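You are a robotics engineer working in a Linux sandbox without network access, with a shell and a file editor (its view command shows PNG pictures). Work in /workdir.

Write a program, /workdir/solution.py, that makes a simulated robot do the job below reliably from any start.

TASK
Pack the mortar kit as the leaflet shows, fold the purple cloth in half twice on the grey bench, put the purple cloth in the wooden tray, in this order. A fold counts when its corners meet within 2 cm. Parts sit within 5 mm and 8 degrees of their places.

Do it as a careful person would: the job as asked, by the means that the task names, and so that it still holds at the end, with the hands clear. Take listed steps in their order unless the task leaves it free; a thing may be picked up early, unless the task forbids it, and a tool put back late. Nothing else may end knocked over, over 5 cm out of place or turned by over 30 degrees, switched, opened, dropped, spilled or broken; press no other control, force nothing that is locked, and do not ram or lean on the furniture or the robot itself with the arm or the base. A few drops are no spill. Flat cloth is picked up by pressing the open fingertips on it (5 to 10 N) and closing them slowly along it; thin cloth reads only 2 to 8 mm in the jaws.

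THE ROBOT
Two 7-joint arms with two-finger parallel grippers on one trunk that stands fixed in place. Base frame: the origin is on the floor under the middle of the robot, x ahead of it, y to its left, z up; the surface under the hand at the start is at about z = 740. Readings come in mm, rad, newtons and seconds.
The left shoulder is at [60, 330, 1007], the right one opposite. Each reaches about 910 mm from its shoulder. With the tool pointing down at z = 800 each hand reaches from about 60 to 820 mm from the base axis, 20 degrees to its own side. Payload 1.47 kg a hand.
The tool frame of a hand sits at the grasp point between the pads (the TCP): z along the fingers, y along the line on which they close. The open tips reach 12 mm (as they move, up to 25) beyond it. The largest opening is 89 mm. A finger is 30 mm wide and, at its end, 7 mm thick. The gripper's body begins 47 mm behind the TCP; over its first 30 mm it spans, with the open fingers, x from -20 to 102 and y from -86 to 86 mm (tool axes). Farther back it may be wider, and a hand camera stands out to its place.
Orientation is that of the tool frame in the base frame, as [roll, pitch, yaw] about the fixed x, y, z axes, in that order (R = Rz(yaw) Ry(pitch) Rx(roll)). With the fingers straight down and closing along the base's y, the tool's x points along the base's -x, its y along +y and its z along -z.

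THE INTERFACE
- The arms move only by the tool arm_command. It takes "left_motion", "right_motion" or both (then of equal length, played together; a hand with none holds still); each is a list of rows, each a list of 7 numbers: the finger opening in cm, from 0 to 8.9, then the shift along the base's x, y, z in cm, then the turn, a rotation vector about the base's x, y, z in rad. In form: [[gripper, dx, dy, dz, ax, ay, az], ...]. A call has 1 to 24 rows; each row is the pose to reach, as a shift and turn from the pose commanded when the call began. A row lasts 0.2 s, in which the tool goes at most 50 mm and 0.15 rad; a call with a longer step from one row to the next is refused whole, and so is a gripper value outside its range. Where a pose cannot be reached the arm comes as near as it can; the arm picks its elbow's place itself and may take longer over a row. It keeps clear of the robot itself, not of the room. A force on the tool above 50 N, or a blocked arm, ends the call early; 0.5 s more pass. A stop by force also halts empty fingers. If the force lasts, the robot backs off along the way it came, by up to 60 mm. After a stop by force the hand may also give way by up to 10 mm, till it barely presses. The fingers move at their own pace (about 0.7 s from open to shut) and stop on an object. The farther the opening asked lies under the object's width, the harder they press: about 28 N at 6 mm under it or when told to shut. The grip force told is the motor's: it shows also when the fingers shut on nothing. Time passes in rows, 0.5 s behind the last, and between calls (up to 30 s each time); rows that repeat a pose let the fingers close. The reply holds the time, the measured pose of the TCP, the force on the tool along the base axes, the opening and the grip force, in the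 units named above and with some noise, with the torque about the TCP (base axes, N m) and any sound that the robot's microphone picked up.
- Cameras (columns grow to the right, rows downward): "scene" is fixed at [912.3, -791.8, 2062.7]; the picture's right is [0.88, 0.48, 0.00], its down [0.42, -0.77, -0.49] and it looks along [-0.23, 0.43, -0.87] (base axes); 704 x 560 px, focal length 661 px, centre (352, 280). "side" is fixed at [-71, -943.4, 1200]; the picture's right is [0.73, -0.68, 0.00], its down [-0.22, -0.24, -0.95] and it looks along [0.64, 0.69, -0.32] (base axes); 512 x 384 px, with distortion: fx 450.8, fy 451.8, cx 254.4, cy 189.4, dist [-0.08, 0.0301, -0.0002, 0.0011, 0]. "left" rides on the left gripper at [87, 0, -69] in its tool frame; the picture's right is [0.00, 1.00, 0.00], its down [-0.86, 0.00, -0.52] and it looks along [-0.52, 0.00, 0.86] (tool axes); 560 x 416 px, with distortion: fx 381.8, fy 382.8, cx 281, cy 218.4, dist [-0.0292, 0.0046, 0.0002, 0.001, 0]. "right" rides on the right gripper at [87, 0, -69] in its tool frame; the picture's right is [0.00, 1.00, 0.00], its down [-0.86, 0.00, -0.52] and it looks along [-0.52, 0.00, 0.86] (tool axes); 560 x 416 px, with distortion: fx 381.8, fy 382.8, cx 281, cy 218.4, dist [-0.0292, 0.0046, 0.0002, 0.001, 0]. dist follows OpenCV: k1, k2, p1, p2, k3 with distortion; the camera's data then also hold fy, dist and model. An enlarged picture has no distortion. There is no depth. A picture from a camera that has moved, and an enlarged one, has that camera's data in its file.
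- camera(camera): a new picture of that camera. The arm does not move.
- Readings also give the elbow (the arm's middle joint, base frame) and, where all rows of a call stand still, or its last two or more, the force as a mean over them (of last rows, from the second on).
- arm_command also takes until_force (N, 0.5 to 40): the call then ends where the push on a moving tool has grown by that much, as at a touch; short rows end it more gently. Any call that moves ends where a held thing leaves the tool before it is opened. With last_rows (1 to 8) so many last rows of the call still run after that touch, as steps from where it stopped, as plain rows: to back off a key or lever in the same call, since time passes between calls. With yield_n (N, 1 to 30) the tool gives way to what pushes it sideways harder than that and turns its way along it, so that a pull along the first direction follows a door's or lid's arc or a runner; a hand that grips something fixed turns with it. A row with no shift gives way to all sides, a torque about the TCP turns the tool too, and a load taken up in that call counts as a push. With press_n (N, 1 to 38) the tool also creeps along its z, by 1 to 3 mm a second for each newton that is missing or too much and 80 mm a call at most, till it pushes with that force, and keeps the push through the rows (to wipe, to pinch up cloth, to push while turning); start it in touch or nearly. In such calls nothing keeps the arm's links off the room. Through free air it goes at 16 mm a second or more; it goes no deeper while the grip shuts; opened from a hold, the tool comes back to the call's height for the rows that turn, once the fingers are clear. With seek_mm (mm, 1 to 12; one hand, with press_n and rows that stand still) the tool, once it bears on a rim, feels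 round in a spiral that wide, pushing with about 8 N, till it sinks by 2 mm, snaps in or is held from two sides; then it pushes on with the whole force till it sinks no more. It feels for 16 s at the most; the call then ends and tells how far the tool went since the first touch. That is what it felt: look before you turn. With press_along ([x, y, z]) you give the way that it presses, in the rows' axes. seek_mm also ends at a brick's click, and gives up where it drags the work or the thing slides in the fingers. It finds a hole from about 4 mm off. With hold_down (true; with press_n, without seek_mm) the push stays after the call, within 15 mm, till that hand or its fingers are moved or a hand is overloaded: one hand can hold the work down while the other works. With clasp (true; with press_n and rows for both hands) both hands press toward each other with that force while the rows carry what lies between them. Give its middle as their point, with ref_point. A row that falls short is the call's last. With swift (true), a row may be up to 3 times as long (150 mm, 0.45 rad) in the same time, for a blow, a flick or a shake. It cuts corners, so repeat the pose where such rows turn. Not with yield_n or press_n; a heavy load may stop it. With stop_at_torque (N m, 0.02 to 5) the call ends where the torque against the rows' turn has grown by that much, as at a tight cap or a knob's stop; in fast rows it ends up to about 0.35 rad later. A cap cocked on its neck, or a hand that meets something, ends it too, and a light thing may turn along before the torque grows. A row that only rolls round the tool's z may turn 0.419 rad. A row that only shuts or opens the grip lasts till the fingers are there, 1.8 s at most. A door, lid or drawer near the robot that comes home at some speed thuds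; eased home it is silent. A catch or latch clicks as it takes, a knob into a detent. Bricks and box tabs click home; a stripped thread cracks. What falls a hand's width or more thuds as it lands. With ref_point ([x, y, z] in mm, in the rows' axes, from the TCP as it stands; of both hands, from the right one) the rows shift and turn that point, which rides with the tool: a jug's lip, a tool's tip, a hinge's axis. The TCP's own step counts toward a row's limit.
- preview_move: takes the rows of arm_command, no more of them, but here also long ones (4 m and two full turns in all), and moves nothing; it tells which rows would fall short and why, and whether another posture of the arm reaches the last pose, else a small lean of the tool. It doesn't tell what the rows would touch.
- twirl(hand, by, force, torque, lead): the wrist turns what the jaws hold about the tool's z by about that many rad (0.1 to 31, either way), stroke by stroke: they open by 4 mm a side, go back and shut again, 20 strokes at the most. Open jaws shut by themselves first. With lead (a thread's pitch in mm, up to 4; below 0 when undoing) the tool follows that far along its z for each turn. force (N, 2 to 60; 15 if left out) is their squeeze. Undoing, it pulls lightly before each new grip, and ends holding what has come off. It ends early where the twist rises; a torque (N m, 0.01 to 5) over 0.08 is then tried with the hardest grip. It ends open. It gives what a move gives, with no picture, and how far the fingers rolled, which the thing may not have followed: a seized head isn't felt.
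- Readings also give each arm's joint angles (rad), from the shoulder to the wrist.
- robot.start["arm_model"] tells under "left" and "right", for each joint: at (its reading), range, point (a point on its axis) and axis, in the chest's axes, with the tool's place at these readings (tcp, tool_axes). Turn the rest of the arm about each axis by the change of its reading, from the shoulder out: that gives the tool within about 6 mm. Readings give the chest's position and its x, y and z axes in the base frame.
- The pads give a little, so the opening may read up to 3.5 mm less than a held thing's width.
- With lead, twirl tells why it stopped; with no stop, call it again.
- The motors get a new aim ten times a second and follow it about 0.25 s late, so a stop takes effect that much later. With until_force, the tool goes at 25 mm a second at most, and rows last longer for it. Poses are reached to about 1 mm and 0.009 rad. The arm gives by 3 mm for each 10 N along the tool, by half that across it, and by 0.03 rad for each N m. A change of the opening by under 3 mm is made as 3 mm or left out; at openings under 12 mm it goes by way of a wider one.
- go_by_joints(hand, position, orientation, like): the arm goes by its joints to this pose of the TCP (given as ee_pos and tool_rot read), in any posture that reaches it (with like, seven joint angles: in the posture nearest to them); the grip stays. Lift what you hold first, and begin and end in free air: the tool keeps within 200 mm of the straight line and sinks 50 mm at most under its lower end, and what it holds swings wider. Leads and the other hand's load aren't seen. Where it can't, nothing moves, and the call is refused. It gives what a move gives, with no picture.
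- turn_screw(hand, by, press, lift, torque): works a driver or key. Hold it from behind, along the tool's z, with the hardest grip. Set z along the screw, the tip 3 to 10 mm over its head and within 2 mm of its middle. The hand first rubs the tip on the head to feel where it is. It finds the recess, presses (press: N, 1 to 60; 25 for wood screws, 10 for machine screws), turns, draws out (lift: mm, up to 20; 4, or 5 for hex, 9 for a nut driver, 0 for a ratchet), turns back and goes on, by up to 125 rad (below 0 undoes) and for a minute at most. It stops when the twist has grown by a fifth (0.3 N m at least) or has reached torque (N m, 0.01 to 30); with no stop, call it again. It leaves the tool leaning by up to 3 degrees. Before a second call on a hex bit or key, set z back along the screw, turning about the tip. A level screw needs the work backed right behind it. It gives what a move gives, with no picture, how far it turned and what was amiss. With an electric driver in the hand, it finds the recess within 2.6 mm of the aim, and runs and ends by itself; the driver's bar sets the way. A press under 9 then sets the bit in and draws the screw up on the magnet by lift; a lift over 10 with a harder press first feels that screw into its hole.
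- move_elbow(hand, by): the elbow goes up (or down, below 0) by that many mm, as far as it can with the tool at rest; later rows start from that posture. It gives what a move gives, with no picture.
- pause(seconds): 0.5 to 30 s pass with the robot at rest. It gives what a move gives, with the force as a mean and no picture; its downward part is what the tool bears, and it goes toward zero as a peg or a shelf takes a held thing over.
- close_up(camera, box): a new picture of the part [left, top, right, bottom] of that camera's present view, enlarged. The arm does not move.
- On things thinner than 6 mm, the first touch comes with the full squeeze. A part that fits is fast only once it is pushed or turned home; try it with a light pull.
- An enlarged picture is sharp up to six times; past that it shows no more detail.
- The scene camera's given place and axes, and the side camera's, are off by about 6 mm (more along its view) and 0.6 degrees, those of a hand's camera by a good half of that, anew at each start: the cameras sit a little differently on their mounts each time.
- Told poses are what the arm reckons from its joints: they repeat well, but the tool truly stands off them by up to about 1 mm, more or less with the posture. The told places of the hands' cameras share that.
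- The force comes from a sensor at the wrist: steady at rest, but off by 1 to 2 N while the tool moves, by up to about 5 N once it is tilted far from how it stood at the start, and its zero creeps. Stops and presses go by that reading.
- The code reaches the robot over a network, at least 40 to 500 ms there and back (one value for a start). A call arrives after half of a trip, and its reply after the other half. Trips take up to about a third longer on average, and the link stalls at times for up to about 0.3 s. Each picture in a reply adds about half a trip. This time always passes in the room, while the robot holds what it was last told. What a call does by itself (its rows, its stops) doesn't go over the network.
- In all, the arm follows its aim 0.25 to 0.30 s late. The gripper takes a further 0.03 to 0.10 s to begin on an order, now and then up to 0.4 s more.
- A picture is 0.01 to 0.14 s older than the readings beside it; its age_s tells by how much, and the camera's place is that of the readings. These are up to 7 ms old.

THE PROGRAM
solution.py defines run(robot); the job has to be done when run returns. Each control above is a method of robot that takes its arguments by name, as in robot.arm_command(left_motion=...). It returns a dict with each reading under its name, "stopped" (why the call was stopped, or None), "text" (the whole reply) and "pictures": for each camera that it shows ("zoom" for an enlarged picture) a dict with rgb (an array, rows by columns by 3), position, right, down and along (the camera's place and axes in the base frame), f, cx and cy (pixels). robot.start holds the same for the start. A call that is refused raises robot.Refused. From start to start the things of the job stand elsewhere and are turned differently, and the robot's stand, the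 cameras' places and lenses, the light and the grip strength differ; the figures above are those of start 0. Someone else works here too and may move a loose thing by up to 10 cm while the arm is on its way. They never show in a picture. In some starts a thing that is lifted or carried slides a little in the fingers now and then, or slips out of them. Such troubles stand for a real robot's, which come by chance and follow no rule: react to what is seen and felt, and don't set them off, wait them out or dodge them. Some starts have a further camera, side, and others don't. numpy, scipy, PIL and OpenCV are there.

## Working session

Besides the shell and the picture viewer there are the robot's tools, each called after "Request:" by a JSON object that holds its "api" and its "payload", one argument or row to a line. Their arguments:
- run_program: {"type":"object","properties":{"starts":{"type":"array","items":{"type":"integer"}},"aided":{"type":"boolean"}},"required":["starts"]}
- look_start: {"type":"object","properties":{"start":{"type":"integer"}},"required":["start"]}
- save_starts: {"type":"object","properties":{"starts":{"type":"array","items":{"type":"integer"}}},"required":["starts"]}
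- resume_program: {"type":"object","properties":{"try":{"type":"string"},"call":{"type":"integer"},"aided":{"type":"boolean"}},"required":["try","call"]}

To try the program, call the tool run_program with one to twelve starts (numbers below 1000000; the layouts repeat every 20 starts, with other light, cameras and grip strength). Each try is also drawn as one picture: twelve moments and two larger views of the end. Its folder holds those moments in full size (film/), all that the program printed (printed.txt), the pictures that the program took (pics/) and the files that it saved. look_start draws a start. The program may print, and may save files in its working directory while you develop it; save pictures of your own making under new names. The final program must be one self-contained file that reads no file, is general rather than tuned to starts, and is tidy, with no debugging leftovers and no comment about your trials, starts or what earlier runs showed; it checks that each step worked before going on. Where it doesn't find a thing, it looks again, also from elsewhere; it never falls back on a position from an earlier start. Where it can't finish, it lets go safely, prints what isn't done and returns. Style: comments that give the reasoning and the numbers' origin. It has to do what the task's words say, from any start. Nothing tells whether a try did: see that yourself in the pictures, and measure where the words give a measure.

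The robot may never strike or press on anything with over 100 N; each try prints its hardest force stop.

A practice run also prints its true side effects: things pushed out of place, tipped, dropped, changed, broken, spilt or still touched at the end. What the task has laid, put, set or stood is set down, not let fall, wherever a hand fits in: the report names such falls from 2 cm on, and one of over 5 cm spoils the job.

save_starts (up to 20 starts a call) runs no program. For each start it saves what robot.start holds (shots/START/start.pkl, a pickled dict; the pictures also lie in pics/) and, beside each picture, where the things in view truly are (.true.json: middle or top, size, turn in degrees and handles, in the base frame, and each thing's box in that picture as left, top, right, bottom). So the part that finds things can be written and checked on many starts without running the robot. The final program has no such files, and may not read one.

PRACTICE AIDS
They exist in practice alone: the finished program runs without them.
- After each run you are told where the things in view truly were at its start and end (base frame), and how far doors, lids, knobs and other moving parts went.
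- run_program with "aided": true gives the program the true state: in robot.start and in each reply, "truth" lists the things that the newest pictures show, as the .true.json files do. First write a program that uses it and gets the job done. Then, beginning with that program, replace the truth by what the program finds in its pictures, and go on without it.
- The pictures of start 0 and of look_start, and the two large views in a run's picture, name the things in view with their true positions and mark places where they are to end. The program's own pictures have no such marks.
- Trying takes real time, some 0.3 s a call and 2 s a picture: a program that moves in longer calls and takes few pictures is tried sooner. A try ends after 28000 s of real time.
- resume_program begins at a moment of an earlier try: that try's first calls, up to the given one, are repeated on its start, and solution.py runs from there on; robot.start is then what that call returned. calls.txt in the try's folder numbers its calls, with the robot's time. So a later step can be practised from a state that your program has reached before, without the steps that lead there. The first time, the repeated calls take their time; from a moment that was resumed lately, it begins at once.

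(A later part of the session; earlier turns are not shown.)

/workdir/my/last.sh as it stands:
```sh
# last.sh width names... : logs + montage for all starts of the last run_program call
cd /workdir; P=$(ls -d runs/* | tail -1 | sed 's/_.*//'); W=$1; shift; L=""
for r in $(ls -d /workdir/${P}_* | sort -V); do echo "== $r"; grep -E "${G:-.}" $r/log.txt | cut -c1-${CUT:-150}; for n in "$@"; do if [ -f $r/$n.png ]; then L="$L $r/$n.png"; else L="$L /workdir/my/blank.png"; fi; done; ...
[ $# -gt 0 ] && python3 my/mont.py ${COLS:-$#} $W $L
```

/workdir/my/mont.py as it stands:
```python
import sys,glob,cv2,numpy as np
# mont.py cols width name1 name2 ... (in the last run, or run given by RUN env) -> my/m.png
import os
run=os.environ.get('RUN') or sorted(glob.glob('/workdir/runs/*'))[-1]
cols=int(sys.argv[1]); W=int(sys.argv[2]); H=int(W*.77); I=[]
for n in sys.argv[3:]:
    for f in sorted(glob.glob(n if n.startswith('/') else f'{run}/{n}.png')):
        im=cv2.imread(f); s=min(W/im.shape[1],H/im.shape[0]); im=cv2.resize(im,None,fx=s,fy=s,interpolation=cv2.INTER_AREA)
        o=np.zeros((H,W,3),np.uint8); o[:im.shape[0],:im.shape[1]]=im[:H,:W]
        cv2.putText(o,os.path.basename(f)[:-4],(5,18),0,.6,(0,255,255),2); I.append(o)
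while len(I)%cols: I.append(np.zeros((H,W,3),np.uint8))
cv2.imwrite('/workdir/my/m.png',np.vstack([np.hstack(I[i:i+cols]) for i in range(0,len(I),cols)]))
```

Request:
{"api": "run_program", "payload": {
  "starts": [1,3,15,16,8,19],
  "aided": true
}}

```text
start 1: the program crashed; ended at 51 s after 24 calls; force stops 0; side effects: wipe cloth is still touched; picture: runs/014_start1/film.png
truly, at the start (base frame, mm): brass mortar middle [526.0, 528.0, 762.0], turned -14.0 degrees; cup sieve middle [450.0, 276.0, 754.0], turned 8.0 degrees; knobbed cover middle [378.0, 105.0, 754.0], turned 73.0 degrees; brass pestle middle [371.0, 436.0, 751.0], turned -60.0 degrees; small brush middle [315.0, 214.0, 747.0], turned 116.0 degrees; powder scoop middle [346.0, -62.0, 748.0], turned -166.0 degrees; purple cloth middle [565.0, -69.0, 741.0], its own corners [[407.0, -245.0, 741.0], [689.0, -263.0, 741.0], [717.0, 100.0, 741.0], [434.0, 117.0, 741.0]], 100% lying open; grey bench top [620.0, -50.0, 740.0], turned -90.0 degrees; wipe tray top [612.0, -449.0, 745.0], turned -116.0 degrees; wooden tray middle [612.0, -449.0, 755.0], turned -116.0 degrees; kit board middle [587.0, 278.0, 754.0], turned -90.0 degrees
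truly, at the end (base frame, mm): brass mortar middle [526.0, 528.0, 762.0], turned -14.0 degrees; cup sieve middle [450.0, 276.0, 754.0], turned 8.0 degrees; knobbed cover middle [378.0, 105.0, 754.0], turned 73.0 degrees; brass pestle middle [371.0, 436.0, 751.0], turned -60.0 degrees; small brush middle [315.0, 214.0, 747.0], turned 116.0 degrees; powder scoop middle [346.0, -62.0, 748.0], turned -166.0 degrees; purple cloth middle [565.0, -69.0, 745.0], its own corners [[617.0, -227.0, 741.0], [618.0, -220.0, 743.0], [635.0, 79.0, 742.0], [631.0, 74.0, 741.0]], 39% lying open; grey bench top [620.0, -50.0, 740.0], turned -90.0 degrees; wipe tray top [612.0, -449.0, 745.0], turned -116.0 degrees; kit board middle [587.0, 278.0, 754.0], turned -90.0 degrees; wooden tray middle [612.0, -449.0, 755.0], turned -116.0 degrees; kit leaflet middle [843.0, 308.0, 873.0], turned -93.0 degrees
Traceback (most recent call last):
  File "solution.py", line 214, in run
    else: midlift(g,{'right':K+ex*b['at']},{'right':y},-ey,181.5,b,'2')
          ~~~~~~~^^^^^^^^^^^^^^^^^^^^^^^^^^^^^^^^^^^^^^^^^^^^^^^^^^^^^^
  File "solution.py", line 195, in midlift
    g.path({h:[row(h,*q) for q in poly([(a1,hang+25,0),(a2,hang-20,ln*.3),(end,zf,ln)])] for h in P}); g.say('down'+tag,*P)
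    ~~~~~~^^^^^^^^^^^^^^^^^^^^^^^^^^^^^^^^^^^^^^^^^^^^^^^^^^^^^^^^^^^^^^^^^^^^^^^^^^^^^^^^^^^^^^^^^^^
  File "solution.py", line 39, in path
    s.st=s.robot.arm_command(**a,**kw); s.n+=1
         ~~~~~~~~~~~~~~~~~~~^^^^^^^^^^
Refused: row 1 steps farther than a row can; nothing moved

start 3: the program ran to its end; ended at 72 s after 31 calls; force stops 0; side effects: none; picture: runs/014_start3/film.png
truly, at the start (base frame, mm): brass mortar middle [375.0, 322.0, 762.0], turned 92.0 degrees; cup sieve middle [344.0, 179.0, 754.0], turned 82.0 degrees; knobbed cover middle [440.0, 198.0, 754.0], turned 95.0 degrees; brass pestle middle [414.0, 492.0, 751.0], turned 23.0 degrees; small brush middle [299.0, 288.0, 747.0], turned -96.0 degrees; powder scoop middle [352.0, -54.0, 748.0], turned 166.0 degrees; purple cloth middle [565.0, -69.0, 741.0], its own corners [[406.0, -246.0, 741.0], [689.0, -263.0, 741.0], [717.0, 99.0, 741.0], [434.0, 117.0, 741.0]], 100% lying open; grey bench top [620.0, -50.0, 740.0], turned -90.0 degrees; wipe tray top [592.0, -436.0, 745.0], turned -105.0 degrees; kit board middle [587.0, 278.0, 754.0], turned -90.0 degrees
truly, at the end (base frame, mm): brass mortar middle [375.0, 322.0, 762.0], turned 92.0 degrees; cup sieve middle [344.0, 179.0, 754.0], turned 82.0 degrees; knobbed cover middle [440.0, 198.0, 754.0], turned 95.0 degrees; brass pestle middle [414.0, 492.0, 751.0], turned 23.0 degrees; small brush middle [299.0, 288.0, 747.0], turned -96.0 degrees; powder scoop middle [352.0, -54.0, 748.0], turned 166.0 degrees; purple cloth middle [580.0, -121.0, 754.0], its own corners [[626.0, -37.0, 741.0], [608.0, -68.0, 741.0], [659.0, -17.0, 741.0], [607.0, -36.0, 741.0]], 27% lying open; grey bench top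 [620.0, -50.0, 740.0], turned -90.0 degrees; wipe tray top [592.0, -436.0, 745.0], turned -105.0 degrees; wooden tray middle [592.0, -436.0, 755.0], turned -105.0 degrees; kit board middle [587.0, 278.0, 754.0], turned -90.0 degrees; kit leaflet middle [813.0, 338.0, 873.0], turned -90.0 degrees

start 15: the program ran to its end; ended at 70 s after 31 calls; force stops 0; side effects: none; picture: runs/014_start15/film.png
truly, at the start (base frame, mm): brass mortar middle [337.0, 468.0, 762.0], turned -6.0 degrees; cup sieve middle [515.0, 455.0, 754.0], turned 116.0 degrees; knobbed cover middle [415.0, 151.0, 754.0], turned 178.0 degrees; brass pestle middle [416.0, 332.0, 751.0], turned 128.0 degrees; small brush middle [305.0, 149.0, 747.0], turned 94.0 degrees; powder scoop middle [379.0, 33.0, 748.0], turned 115.0 degrees; purple cloth middle [564.0, -79.0, 741.0], its own corners [[403.0, -253.0, 741.0], [685.0, -274.0, 741.0], [718.0, 87.0, 741.0], [436.0, 108.0, 741.0]], 100% lying open; grey bench top [620.0, -50.0, 740.0], turned -90.0 degrees; wipe tray top [545.0, -454.0, 745.0], turned -119.0 degrees; kit board middle [587.0, 278.0, 754.0], turned -90.0 degrees; wooden tray middle [545.0, -454.0, 755.0], turned -119.0 degrees
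truly, at the end (base frame, mm): brass mortar middle [337.0, 468.0, 762.0], turned -6.0 degrees; cup sieve middle [515.0, 455.0, 754.0], turned 116.0 degrees; knobbed cover middle [415.0, 151.0, 754.0], turned 178.0 degrees; brass pestle middle [416.0, 332.0, 751.0], turned 128.0 degrees; small brush middle [305.0, 149.0, 747.0], turned 94.0 degrees; powder scoop middle [379.0, 33.0, 748.0], turned 115.0 degrees; purple cloth middle [568.0, -128.0, 750.0], its own corners [[644.0, -55.0, 743.0], [642.0, -61.0, 741.0], [620.0, -54.0, 761.0], [605.0, -53.0, 741.0]], 26% lying open; grey bench top [620.0, -50.0, 740.0], turned -90.0 degrees; wipe tray top [545.0, -454.0, 745.0], turned -119.0 degrees; kit board middle [587.0, 278.0, 754.0], turned -90.0 degrees; wooden tray middle [545.0, -454.0, 755.0], turned -119.0 degrees

start 16: the program crashed; ended at 46 s after 24 calls; force stops 0; side effects: wipe cloth is still touched; picture: runs/014_start16/film.png
truly, at the start (base frame, mm): brass mortar middle [458.0, 472.0, 762.0], turned -68.0 degrees; cup sieve middle [437.0, 280.0, 754.0], turned 90.0 degrees; knobbed cover middle [346.0, 174.0, 754.0], turned 167.0 degrees; brass pestle middle [378.0, 336.0, 751.0], turned 83.0 degrees; small brush middle [292.0, 335.0, 747.0], turned 119.0 degrees; powder scoop middle [369.0, 0.0, 748.0], turned -2.0 degrees; purple cloth middle [578.0, -48.0, 741.0], its own corners [[411.0, -216.0, 741.0], [692.0, -248.0, 741.0], [738.0, 113.0, 741.0], [457.0, 144.0, 741.0]], 100% lying open; grey bench top [620.0, -50.0, 740.0], turned -90.0 degrees; wipe tray top [618.0, -420.0, 745.0], turned -105.0 degrees; kit board middle [587.0, 278.0, 754.0], turned -90.0 degrees; kit leaflet middle [803.0, 382.0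, 873.0], turned -86.0 degrees; wooden tray middle [618.0, -420.0, 755.0], turned -105.0 degrees
truly, at the end (base frame, mm): brass mortar middle [458.0, 472.0, 762.0], turned -68.0 degrees; cup sieve middle [437.0, 280.0, 754.0], turned 90.0 degrees; knobbed cover middle [346.0, 174.0, 754.0], turned 167.0 degrees; brass pestle middle [378.0, 336.0, 751.0], turned 83.0 degrees; small brush middle [292.0, 335.0, 747.0], turned 119.0 degrees; powder scoop middle [369.0, 0.0, 748.0], turned -2.0 degrees; purple cloth middle [607.0, -56.0, 743.0], its own corners [[656.0, -246.0, 741.0], [659.0, -242.0, 742.0], [679.0, 120.0, 742.0], [674.0, 116.0, 741.0]], 50% lying open; grey bench top [620.0, -50.0, 740.0], turned -90.0 degrees; wipe tray top [618.0, -420.0, 745.0], turned -105.0 degrees; kit board middle [587.0, 278.0, 754.0], turned -90.0 degrees; wooden tray middle [618.0, -420.0, 755.0], turned -105.0 degrees
Traceback (most recent call last):
  File "solution.py", line 213, in run
    midlift(g,{'right':K+ex*128,'left':K+ex*16},{'right':y,'left':y-180},-ey,181.5,b,'2',{'right':-ex[:2]*l*.6,'left':ex[:2]*l*1.4})
    ~~~~~~~^^^^^^^^^^^^^^^^^^^^^^^^^^^^^^^^^^^^^^^^^^^^^^^^^^^^^^^^^^^^^^^^^^^^^^^^^^^^^^^^^^^^^^^^^^^^^^^^^^^^^^^^^^^^^^^^^^^^^^^^^
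  File "solution.py", line 193, in midlift
    g.path({h:[row(h,0,(hang+25)*t,0,0) for t in np.linspace(0,1,9)[1:]]+[row(h,a1*t,hang+25,0,t) for t in np.linspace(0,1,8)[1:]]+[row(h,a1,hang+25,0)]*3 for h in P}); g.say('up'+tag,*P)
    ~~~~~~^^^^^^^^^^^^^^^^^^^^^^^^^^^^^^^^^^^^^^^^^^^^^^^^^^^^^^^^^^^^^^^^^^^^^^^^^^^^^^^^^^^^^^^^^^^^^^^^^^^^^^^^^^^^^^^^^^^^^^^^^^^^^^^^^^^^^^^^^^^^^^^^^^^^^^^^^^^^^
  File "solution.py", line 39, in path
    s.st=s.robot.arm_command(**a,**kw); s.n+=1
         ~~~~~~~~~~~~~~~~~~~^^^^^^^^^^
Refused: row 1 steps farther than a row can; nothing moved

start 8: the program crashed; ended at 61 s after 26 calls; force stops 0; side effects: wipe cloth is still touched; picture: runs/014_start8/film.png
truly, at the start (base frame, mm): brass mortar middle [469.0, 489.0, 762.0], turned 50.0 degrees; cup sieve middle [410.0, 322.0, 754.0], turned 80.0 degrees; knobbed cover middle [425.0, 239.0, 754.0], turned 88.0 degrees; brass pestle middle [389.0, 463.0, 751.0], turned -92.0 degrees; small brush middle [337.0, 242.0, 747.0], turned 85.0 degrees; powder scoop middle [335.0, 117.0, 748.0], turned -145.0 degrees; purple cloth middle [578.0, -1.0, 741.0], its own corners [[412.0, -170.0, 741.0], [693.0, -200.0, 741.0], [738.0, 160.0, 741.0], [456.0, 191.0, 741.0]], 100% lying open; grey bench top [620.0, 0.0, 740.0], turned -90.0 degrees; wipe tray top [612.0, -380.0, 745.0], turned -97.0 degrees; kit board middle [587.0, 328.0, 754.0], turned -90.0 degrees
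truly, at the end (base frame, mm): brass mortar middle [469.0, 489.0, 762.0], turned 50.0 degrees; cup sieve middle [410.0, 322.0, 754.0], turned 80.0 degrees; knobbed cover middle [425.0, 239.0, 754.0], turned 88.0 degrees; brass pestle middle [389.0, 463.0, 751.0], turned -92.0 degrees; small brush middle [337.0, 242.0, 747.0], turned 85.0 degrees; powder scoop middle [335.0, 117.0, 748.0], turned -145.0 degrees; purple cloth middle [581.0, -1.0, 835.0], its own corners [[617.0, -38.0, 741.0], [634.0, -24.0, 741.0], [632.0, 0.0, 745.0], [604.0, 17.0, 741.0]], 10% lying open; grey bench top [620.0, 0.0, 740.0], turned -90.0 degrees; wipe tray top [612.0, -380.0, 745.0], turned -97.0 degrees; kit board middle [587.0, 328.0, 754.0], turned -90.0 degrees; wooden tray middle [612.0, -380.0, 755.0], turned -97.0 degrees
Traceback (most recent call last):
  File "solution.py", line 213, in run
    midlift(g,{'right':K+ex*128,'left':K+ex*16},{'right':y,'left':y-180},-ey,181.5,b,'2',{'right':-ex[:2]*l*.6,'left':ex[:2]*l*1.4})
    ~~~~~~~^^^^^^^^^^^^^^^^^^^^^^^^^^^^^^^^^^^^^^^^^^^^^^^^^^^^^^^^^^^^^^^^^^^^^^^^^^^^^^^^^^^^^^^^^^^^^^^^^^^^^^^^^^^^^^^^^^^^^^^^^
  File "solution.py", line 195, in midlift
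    g.path({h:[row(h,*q) for q in poly([(a1,hang+25,0),(a2,hang-20,ln*.3),(end,zf,ln)])] for h in P}); g.say('down'+tag,*P)
    ~~~~~~^^^^^^^^^^^^^^^^^^^^^^^^^^^^^^^^^^^^^^^^^^^^^^^^^^^^^^^^^^^^^^^^^^^^^^^^^^^^^^^^^^^^^^^^^^^
  File "solution.py", line 39, in path
    s.st=s.robot.arm_command(**a,**kw); s.n+=1
         ~~~~~~~~~~~~~~~~~~~^^^^^^^^^^
Refused: row 1 steps farther than a row can; nothing moved

start 19: the program crashed; ended at 63 s after 26 calls; force stops 0; side effects: wipe cloth is still touched; picture: runs/014_start19/film.png
truly, at the start (base frame, mm): brass mortar middle [446.0, 418.0, 762.0], turned 20.0 degrees; cup sieve middle [393.0, 317.0, 754.0], turned 90.0 degrees; knobbed cover middle [434.0, 240.0, 754.0], turned 85.0 degrees; brass pestle middle [363.0, 476.0, 751.0], turned -90.0 degrees; small brush middle [313.0, 196.0, 747.0], turned -64.0 degrees; powder scoop middle [342.0, -1.0, 748.0], turned -173.0 degrees; purple cloth middle [567.0, -1.0, 741.0], its own corners [[399.0, -168.0, 741.0], [680.0, -201.0, 741.0], [728.0, 159.0, 741.0], [446.0, 191.0, 741.0]], 100% lying open; grey bench top [620.0, 0.0, 740.0], turned -90.0 degrees; wipe tray top [531.0, -381.0, 745.0], turned -115.0 degrees; kit board middle [587.0, 328.0, 754.0], turned -90.0 degrees; wooden tray middle [531.0, -381.0, 755.0], turned -115.0 degrees
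truly, at the end (base frame, mm): brass mortar middle [446.0, 418.0, 762.0], turned 20.0 degrees; cup sieve middle [393.0, 317.0, 754.0], turned 90.0 degrees; knobbed cover middle [434.0, 240.0, 754.0], turned 85.0 degrees; brass pestle middle [363.0, 476.0, 751.0], turned -90.0 degrees; small brush middle [313.0, 196.0, 747.0], turned -64.0 degrees; powder scoop middle [342.0, -1.0, 748.0], turned -173.0 degrees; purple cloth middle [583.0, -2.0, 753.0], its own corners [[653.0, -152.0, 741.0], [655.0, -146.0, 742.0], [690.0, 107.0, 741.0], [656.0, 147.0, 741.0]], 46% lying open; grey bench top [620.0, 0.0, 740.0], turned -90.0 degrees; wipe tray top [531.0, -381.0, 745.0], turned -115.0 degrees; kit board middle [587.0, 328.0, 754.0], turned -90.0 degrees; kit leaflet middle [837.0, 297.0, 873.0], turned -94.0 degrees; wooden tray middle [531.0, -381.0, 755.0], turned -115.0 degrees
Traceback (most recent call last):
  File "solution.py", line 213, in run
    midlift(g,{'right':K+ex*128,'left':K+ex*16},{'right':y,'left':y-180},-ey,181.5,b,'2',{'right':-ex[:2]*l*.6,'left':ex[:2]*l*1.4})
    ~~~~~~~^^^^^^^^^^^^^^^^^^^^^^^^^^^^^^^^^^^^^^^^^^^^^^^^^^^^^^^^^^^^^^^^^^^^^^^^^^^^^^^^^^^^^^^^^^^^^^^^^^^^^^^^^^^^^^^^^^^^^^^^^
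  File "solution.py", line 195, in midlift
    g.path({h:[row(h,*q) for q in poly([(a1,hang+25,0),(a2,hang-20,ln*.3),(end,zf,ln)])] for h in P}); g.say('down'+tag,*P)
    ~~~~~~^^^^^^^^^^^^^^^^^^^^^^^^^^^^^^^^^^^^^^^^^^^^^^^^^^^^^^^^^^^^^^^^^^^^^^^^^^^^^^^^^^^^^^^^^^^
  File "solution.py", line 39, in path
    s.st=s.robot.arm_command(**a,**kw); s.n+=1
         ~~~~~~~~~~~~~~~~~~~^^^^^^^^^^
Refused: row 1 steps farther than a row can; nothing moved
```

```bash
cd /workdir; G="^(\{|gaps|spread|STOP|c4|\[.*(pinched|down|above2))" CUT=140 sh my/last.sh 250 u1 d1 r4 p2 u2 d2 r5
```

```text
== /workdir/runs/014_start1
{} {}
[5] pinched1 l: p=[576, 96, 741] F=[0, -1, 7] w=3.5 r: p=[551, -242, 741] F=[0, 0, 8] w=3.5
[9] down1 l: p=[544, 97, 762] F=[0, 0, 0] w=3.1 r: p=[519, -239, 763] F=[0, 0, 0] w=3.5
c4 [[617, -262, 741], [619, -258, 742], [647, 104, 742], [643, 100, 741]] top 761.0 open 0.5 {}
gaps [2. 4. 1.] [4. 4. 1.]
[18] above2 r: p=[562, -72, 748] F=[0, 0, 0] w=73.3
[20] pinched2 r: p=[563, -71, 742] F=[1, 1, 8] w=3.9
== /workdir/runs/014_start3
{'W': 66} {'at': 45}
[5] pinched1 l: p=[576, 93, 743] F=[-1, -1, 8] w=8.1 r: p=[550, -241, 741] F=[-2, 1, 9] w=1.5
[9] down1 l: p=[545, 96, 762] F=[1, 1, 0] w=1.9 r: p=[519, -238, 762] F=[1, 0, 0] w=1.5
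c4 [[637, -256, 741], [638, -258, 743], [654, 100, 741], [658, 107, 743]] top 762.0 open 0.49 {}
gaps [ 1. -2.  2.] [-4. -7. -2.]
[18] above2 r: p=[550, -74, 749] F=[0, 0, 0] w=71.8
[20] pinched2 r: p=[552, -73, 742] F=[0, 0, 8] w=6.7
[24] down2 r: p=[545, -183, 766] F=[0, 0, 0] w=3.7
spread 72 [[19, -1, 0], [1, -32, 0], [52, 19, 0]]
== /workdir/runs/014_start8
{'W': 62} {'two': 0}
[5] pinched1 l: p=[598, 164, 741] F=[-1, 1, 8] w=2.6 r: p=[555, -172, 741] F=[0, 0, 8] w=2.6
[9] down1 l: p=[566, 165, 763] F=[0, 0, 0] w=2.6 r: p=[524, -168, 763] F=[0, 0, 0] w=2.6
c4 [[637, -196, 741], [638, -193, 742], [687, 167, 742], [680, 164, 741]] top 758.0 open 0.53 {}
gaps [1. 3. 1.] [7. 3. 1.]
[19] above2 r: p=[649, -11, 747] F=[0, 0, 0] w=71.0 l: p=[538, 3, 748] F=[0, 0, 0] w=70.7
[22] pinched2 r: p=[650, -10, 742] F=[-2, -1, 7] w=3.8 l: p=[541, 2, 742] F=[2, 0, 8] w=4.8
== /workdir/runs/014_start15
{'W': 74} {'at': 95}
[5] pinched1 l: p=[579, 83, 742] F=[0, 0, 8] w=3.6 r: p=[546, -251, 741] F=[0, 0, 8] w=3.6
[9] down1 l: p=[546, 86, 762] F=[1, 0, 0] w=3.2 r: p=[516, -248, 763] F=[0, 0, 0] w=3.6
c4 [[612, -272, 741], [614, -268, 742], [649, 93, 743], [646, 87, 741]] top 764.0 open 0.51 {}
gaps [2. 4. 1.] [3. 6. 2.]
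[18] above2 r: p=[586, -84, 748] F=[0, 0, 0] w=71.3
[20] pinched2 r: p=[587, -85, 742] F=[0, -1, 8] w=6.5
[24] down2 r: p=[575, -192, 765] F=[0, 0, 0] w=3.2
spread 39 [[39, -2, 2], [37, -8, 0], [15, -1, 20]]
== /workdir/runs/014_start16
{'lean': 35} {'two': 15}
[5] pinched1 l: p=[598, 116, 741] F=[-1, 0, 8] w=3.6 r: p=[555, -219, 741] F=[0, 0, 8] w=3.6
[9] down1 l: p=[566, 119, 762] F=[1, 0, 0] w=3.6 r: p=[524, -215, 763] F=[1, 1, 1] w=3.2
c4 [[619, -243, 741], [621, -240, 742], [669, 121, 742], [665, 117, 741]] top 765.0 open 0.51 {}
gaps [2. 3. 1.] [4. 4. 1.]
[19] above2 r: p=[635, -71, 749] F=[-5, -22, 14] w=72.0 l: p=[528, -29, 750] F=[2, 25, 7] w=72.8
[22] pinched2 r: p=[642, -70, 745] F=[-1, 0, 8] w=0.0 l: p=[536, -31, 742] F=[-3, 2, 7] w=0.0
== /workdir/runs/014_start19
{'W': 78} {'two': 25}
[5] pinched1 l: p=[587, 162, 741] F=[0, -1, 9] w=4.3 r: p=[542, -171, 741] F=[1, 1, 7] w=4.3
[9] down1 l: p=[555, 164, 763] F=[0, 0, 0] w=3.1 r: p=[511, -168, 762] F=[0, 0, 0] w=3.1
c4 [[607, -196, 741], [609, -193, 742], [658, 166, 742], [652, 162, 741]] top 765.0 open 0.51 {}
gaps [2. 3. 1.] [6. 4. 1.]
[19] above2 r: p=[620, -12, 747] F=[0, 0, 0] w=70.7 l: p=[509, 2, 748] F=[0, 0, 0] w=71.3
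[22] pinched2 r: p=[621, -10, 745] F=[0, 0, 7] w=6.8 l: p=[513, 2, 748] F=[-1, 2, 8] w=0.0
STOP stopped in row 3 (left hand): the held thing left the tool; the commanded pose is now the 
```

View /workdir/my/m.png

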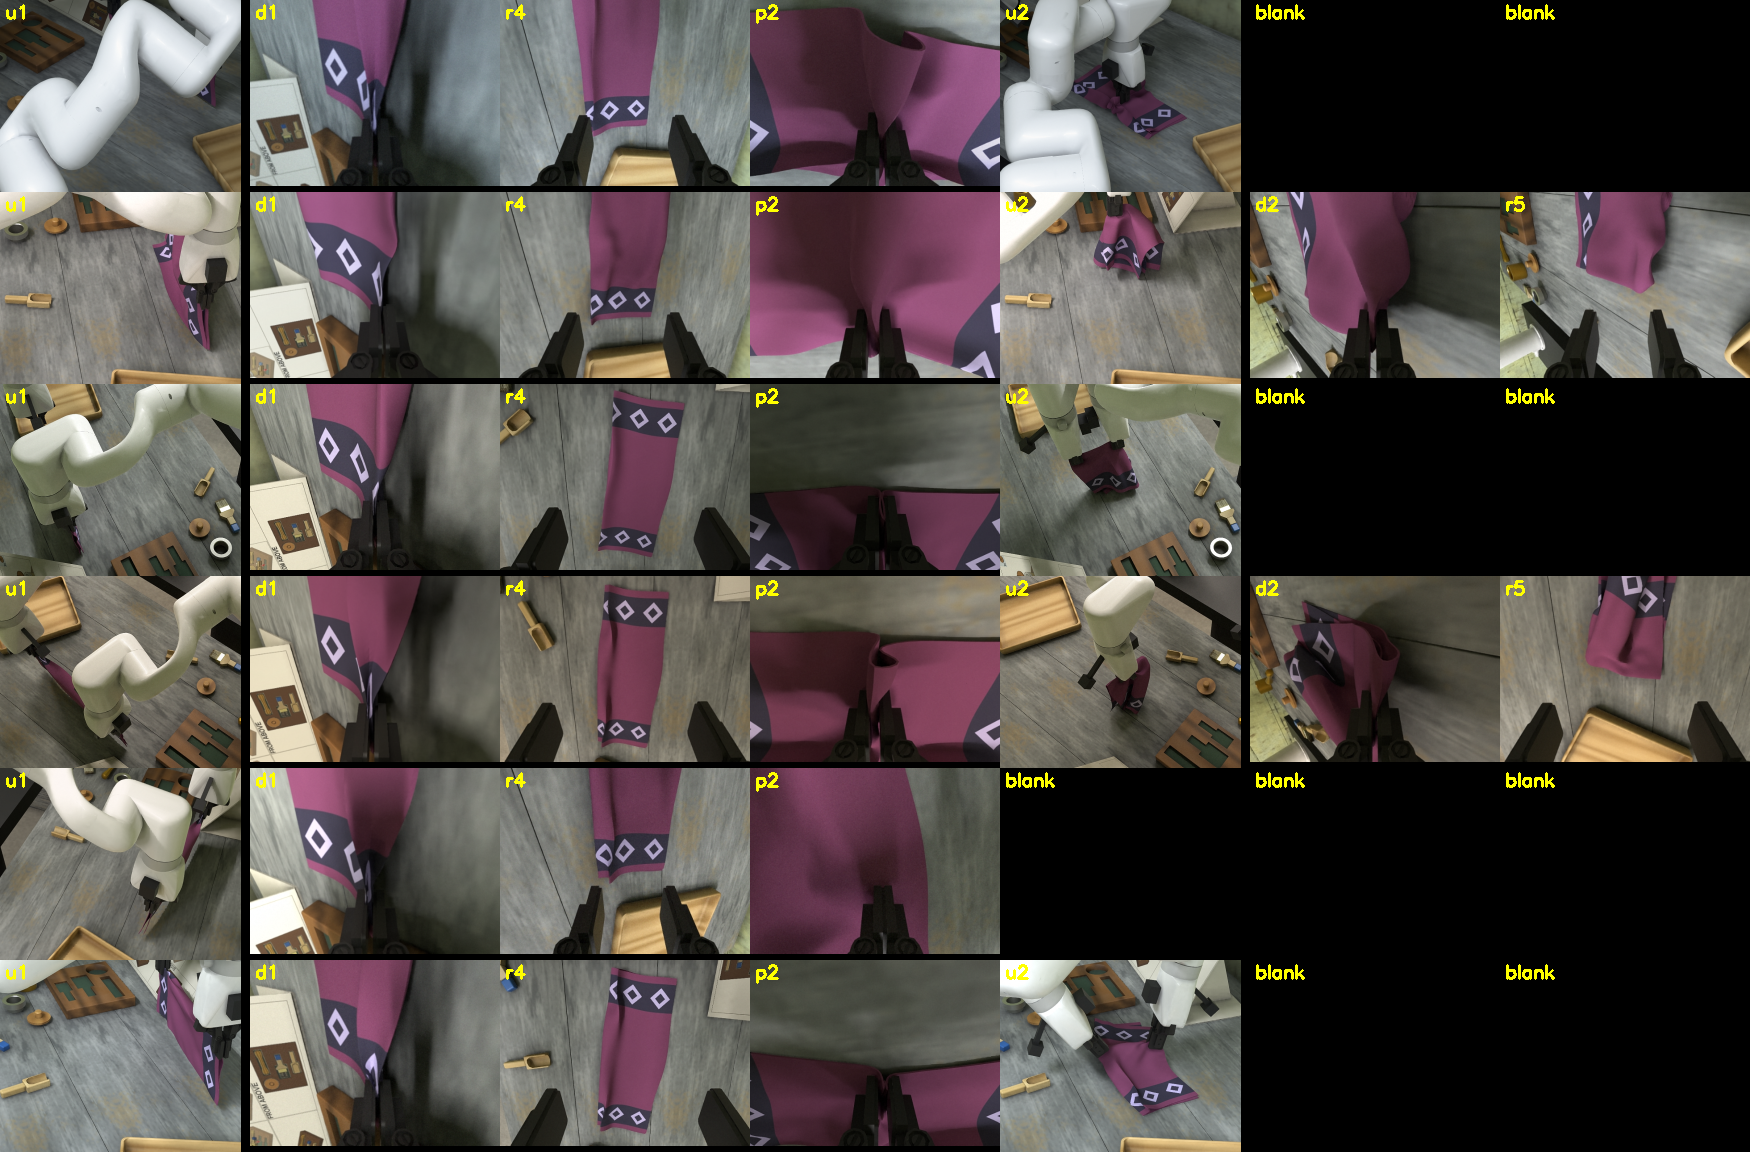

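```bash
cd /workdir; for s in 1 8 16; do tail -4 runs/014_start$s/log.txt | cut -c1-200; tail -3 runs/014_start$s/calls.txt | cut -c1-300; done; R=/workdir/runs/014_start; python3 my/mont.py 3 560 ${R}8/u2.png ${R}8/c4.png ${R}8/r4.png ${R}19/u2.png ${R}19/c4.png ${R}1/c4.png
```

```text
gaps [2. 4. 1.] [4. 4. 1.]
[18] above2 r: p=[562, -72, 748] F=[0, 0, 0] w=73.3
[20] pinched2 r: p=[563, -71, 742] F=[1, 1, 8] w=3.9
[22] up2 r: p=[562, -71, 742] F=[0, 0, 4] w=3.9
21 48.6 s camera
22 49.9 s arm_command
23 50.2 s close_up
gaps [1. 3. 1.] [7. 3. 1.]
[19] above2 r: p=[649, -11, 747] F=[0, 0, 0] w=71.0 l: p=[538, 3, 748] F=[0, 0, 0] w=70.7
[22] pinched2 r: p=[650, -10, 742] F=[-2, -1, 7] w=3.8 l: p=[541, 2, 742] F=[2, 0, 8] w=4.8
[24] up2 r: p=[646, -13, 889] F=[-2, 0, 2] w=3.8 l: p=[538, 3, 904] F=[3, -1, -2] w=4.5
23 57.9 s camera
24 60.3 s arm_command
25 60.5 s close_up
c4 [[619, -243, 741], [621, -240, 742], [669, 121, 742], [665, 117, 741]] top 765.0 open 0.51 {}
gaps [2. 3. 1.] [4. 4. 1.]
[19] above2 r: p=[635, -71, 749] F=[-5, -22, 14] w=72.0 l: p=[528, -29, 750] F=[2, 25, 7] w=72.8
[22] pinched2 r: p=[642, -70, 745] F=[-1, 0, 8] w=0.0 l: p=[536, -31, 742] F=[-3, 2, 7] w=0.0
21 41.5 s arm_command
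22 45.6 s arm_command
23 45.8 s camera
```

View /workdir/my/m.png

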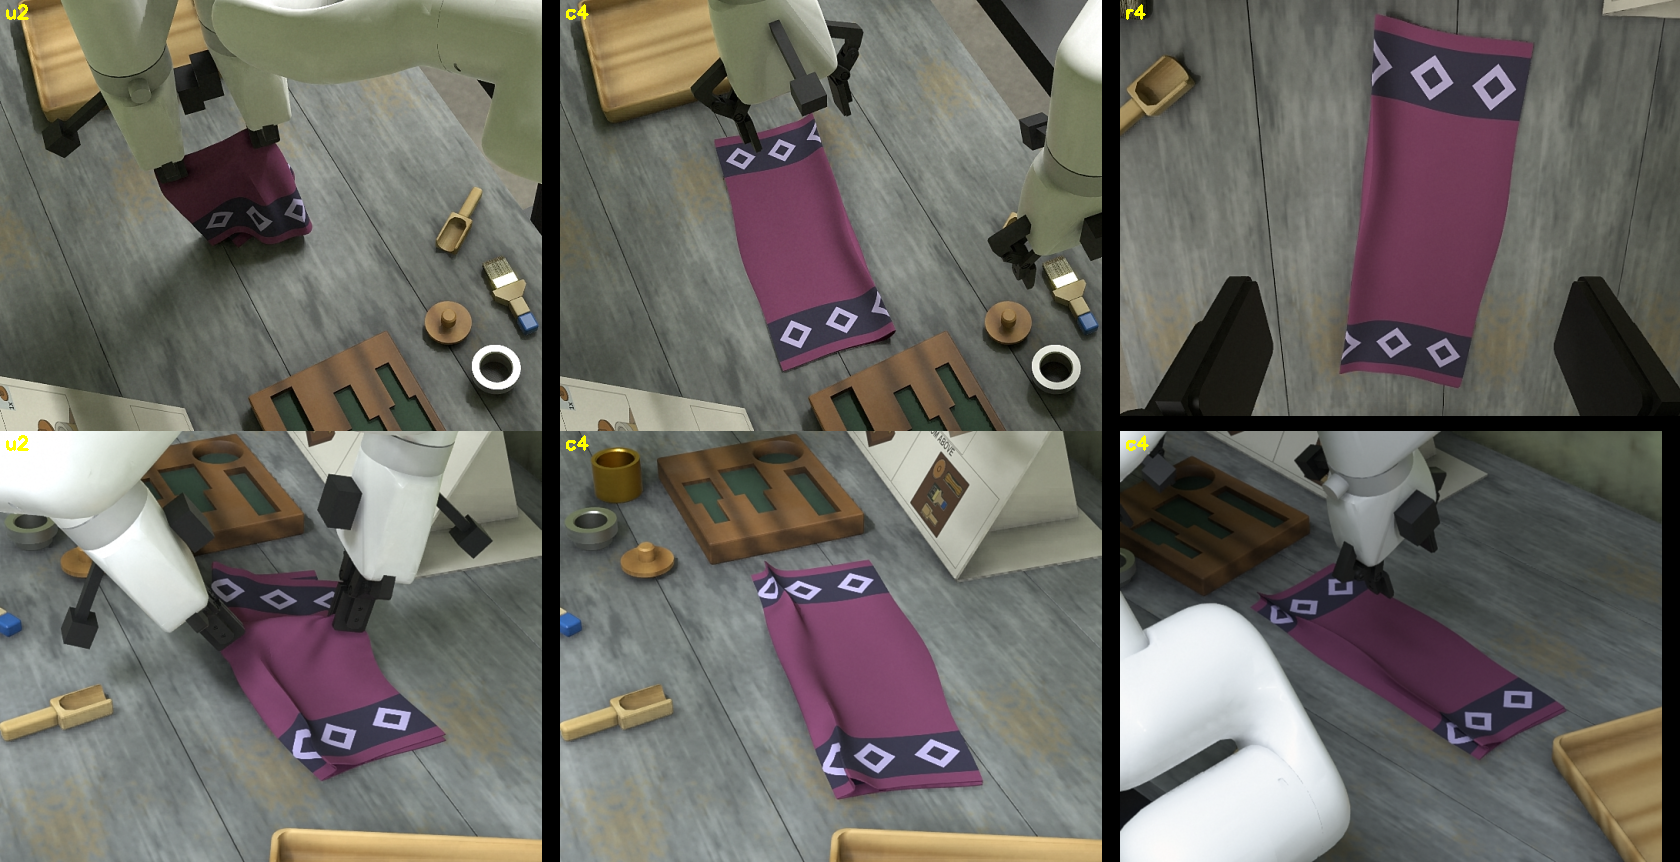

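```bash
cd /workdir; python3 - <<'EOF'
import pickle,numpy as np
s=pickle.load(open('shots/0/start.pkl','rb'))
print(s.keys())
for h in ('left','right'):
    m=s['arm_model'][h]
    print(h,{k:v for k,v in m.items() if k!='joints'} if isinstance(m,dict) else m)
    for j in m.get('joints',[]): print(j)
EOF
ls runs/014_start16/film; R=/workdir/runs/014_start; python3 my/mont.py 3 560 $(ls ${R}16/film/* | tail -4 | head -3)  $(ls ${R}1/film/* | tail -4 | head -3)
```

```text
dict_keys(['stopped', 'text', 't', 'left_ee_pos', 'left_tool_rot', 'left_force', 'left_moment', 'left_gripper_width', 'left_grasp_force', 'left_joint angles', 'left_elbow', 'right_ee_pos', 'right_tool_rot', 'right_force', 'right_moment', 'right_gripper_width', 'right_grasp_force', 'right_joint angles', 'right_elbow', 'chest position', 'chest axes', 'pictures', 'arm_model'])
left {'at': [0.77562, -0.31748, -0.13875, 2.07555, -0.04398, 1.38248, -2.48797], 'range': [[-3.05433, 3.05433], [-2.02458, 2.05949], [-3.05433, 3.05433], [-0.05236, 3.15905], [-3.05433, 3.05433], [-1.65806, 3.10669], [-3.05433, 3.05433]], 'point': [[60.0, 330.0, 0.0], [60.0, 330.0, 0.0], [-5.3, 394.0, 278.4], [35.1, 364.6, 294.6], [316.1, 154.4, 305.9], [316.1, 154.4, 305.9], [376.4, 108.3, 208.8]], 'axis': [[0.0, 0.0, -1.0], [0.7002, 0.7139, 0.0], [0.2228, -0.2186, -0.95], [0.5996, 0.7991, -0.0432], [-0.7805, 0.5959, 0.1888], [0.6068, 0.7949, -0.0001], [0.0013, -0.0009, 1.0]], 'slides': [False, False, False, False, False, False, False], 'tcp': [376.2, 108.5, 59.0], 'tool_axes': [[-1.0, -0.0016, 0.0013], [-0.0016, 1.0, 0.0009], [-0.0013, 0.0009, -1.0]]}
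right {'at': [1.47341, -0.6709, -1.05261, 2.12878, -0.5791, 1.41738, -2.50943], 'range': [[-3.05433, 3.05433], [-2.02458, 2.05949], [-3.05433, 3.05433], [-0.05236, 3.15905], [-3.05433, 3.05433], [-1.65806, 3.10669], [-3.05433, 3.05433]], 'point': [[60.0, -330.0, 0.0], [60.0, -330.0, 0.0], [42.3, -511.3, 229.5], [89.7, -495.5, 245.6], [395.9, -324.0, 257.2], [395.9, -324.0, 257.2], [457.2, -279.2, 160.2]], 'axis': [[0.0, 0.0, 1.0], [-0.9953, 0.0972, 0.0], [-0.0605, -0.6188, 0.7832], [-0.4267, 0.7254, 0.5401], [0.7975, 0.5834, -0.1534], [-0.5905, 0.807, -0.0008], [0.0, -0.001, -1.0]], 'slides': [False, False, False, False, False, False, False], 'tcp': [457.2, -279.3, 10.4], 'tool_axes': [[-1.0, 0.0004, 0.0], [0.0004, 1.0, -0.001], [0.0, -0.001, -1.0]]}
00_0s.png
01_6s.png
02_6s.png
03_15s.png
04_23s.png
05_23s.png
06_29s.png
07_29s.png
08_35s.png
09_41s.png
10_41s.png
11_46s.png
```

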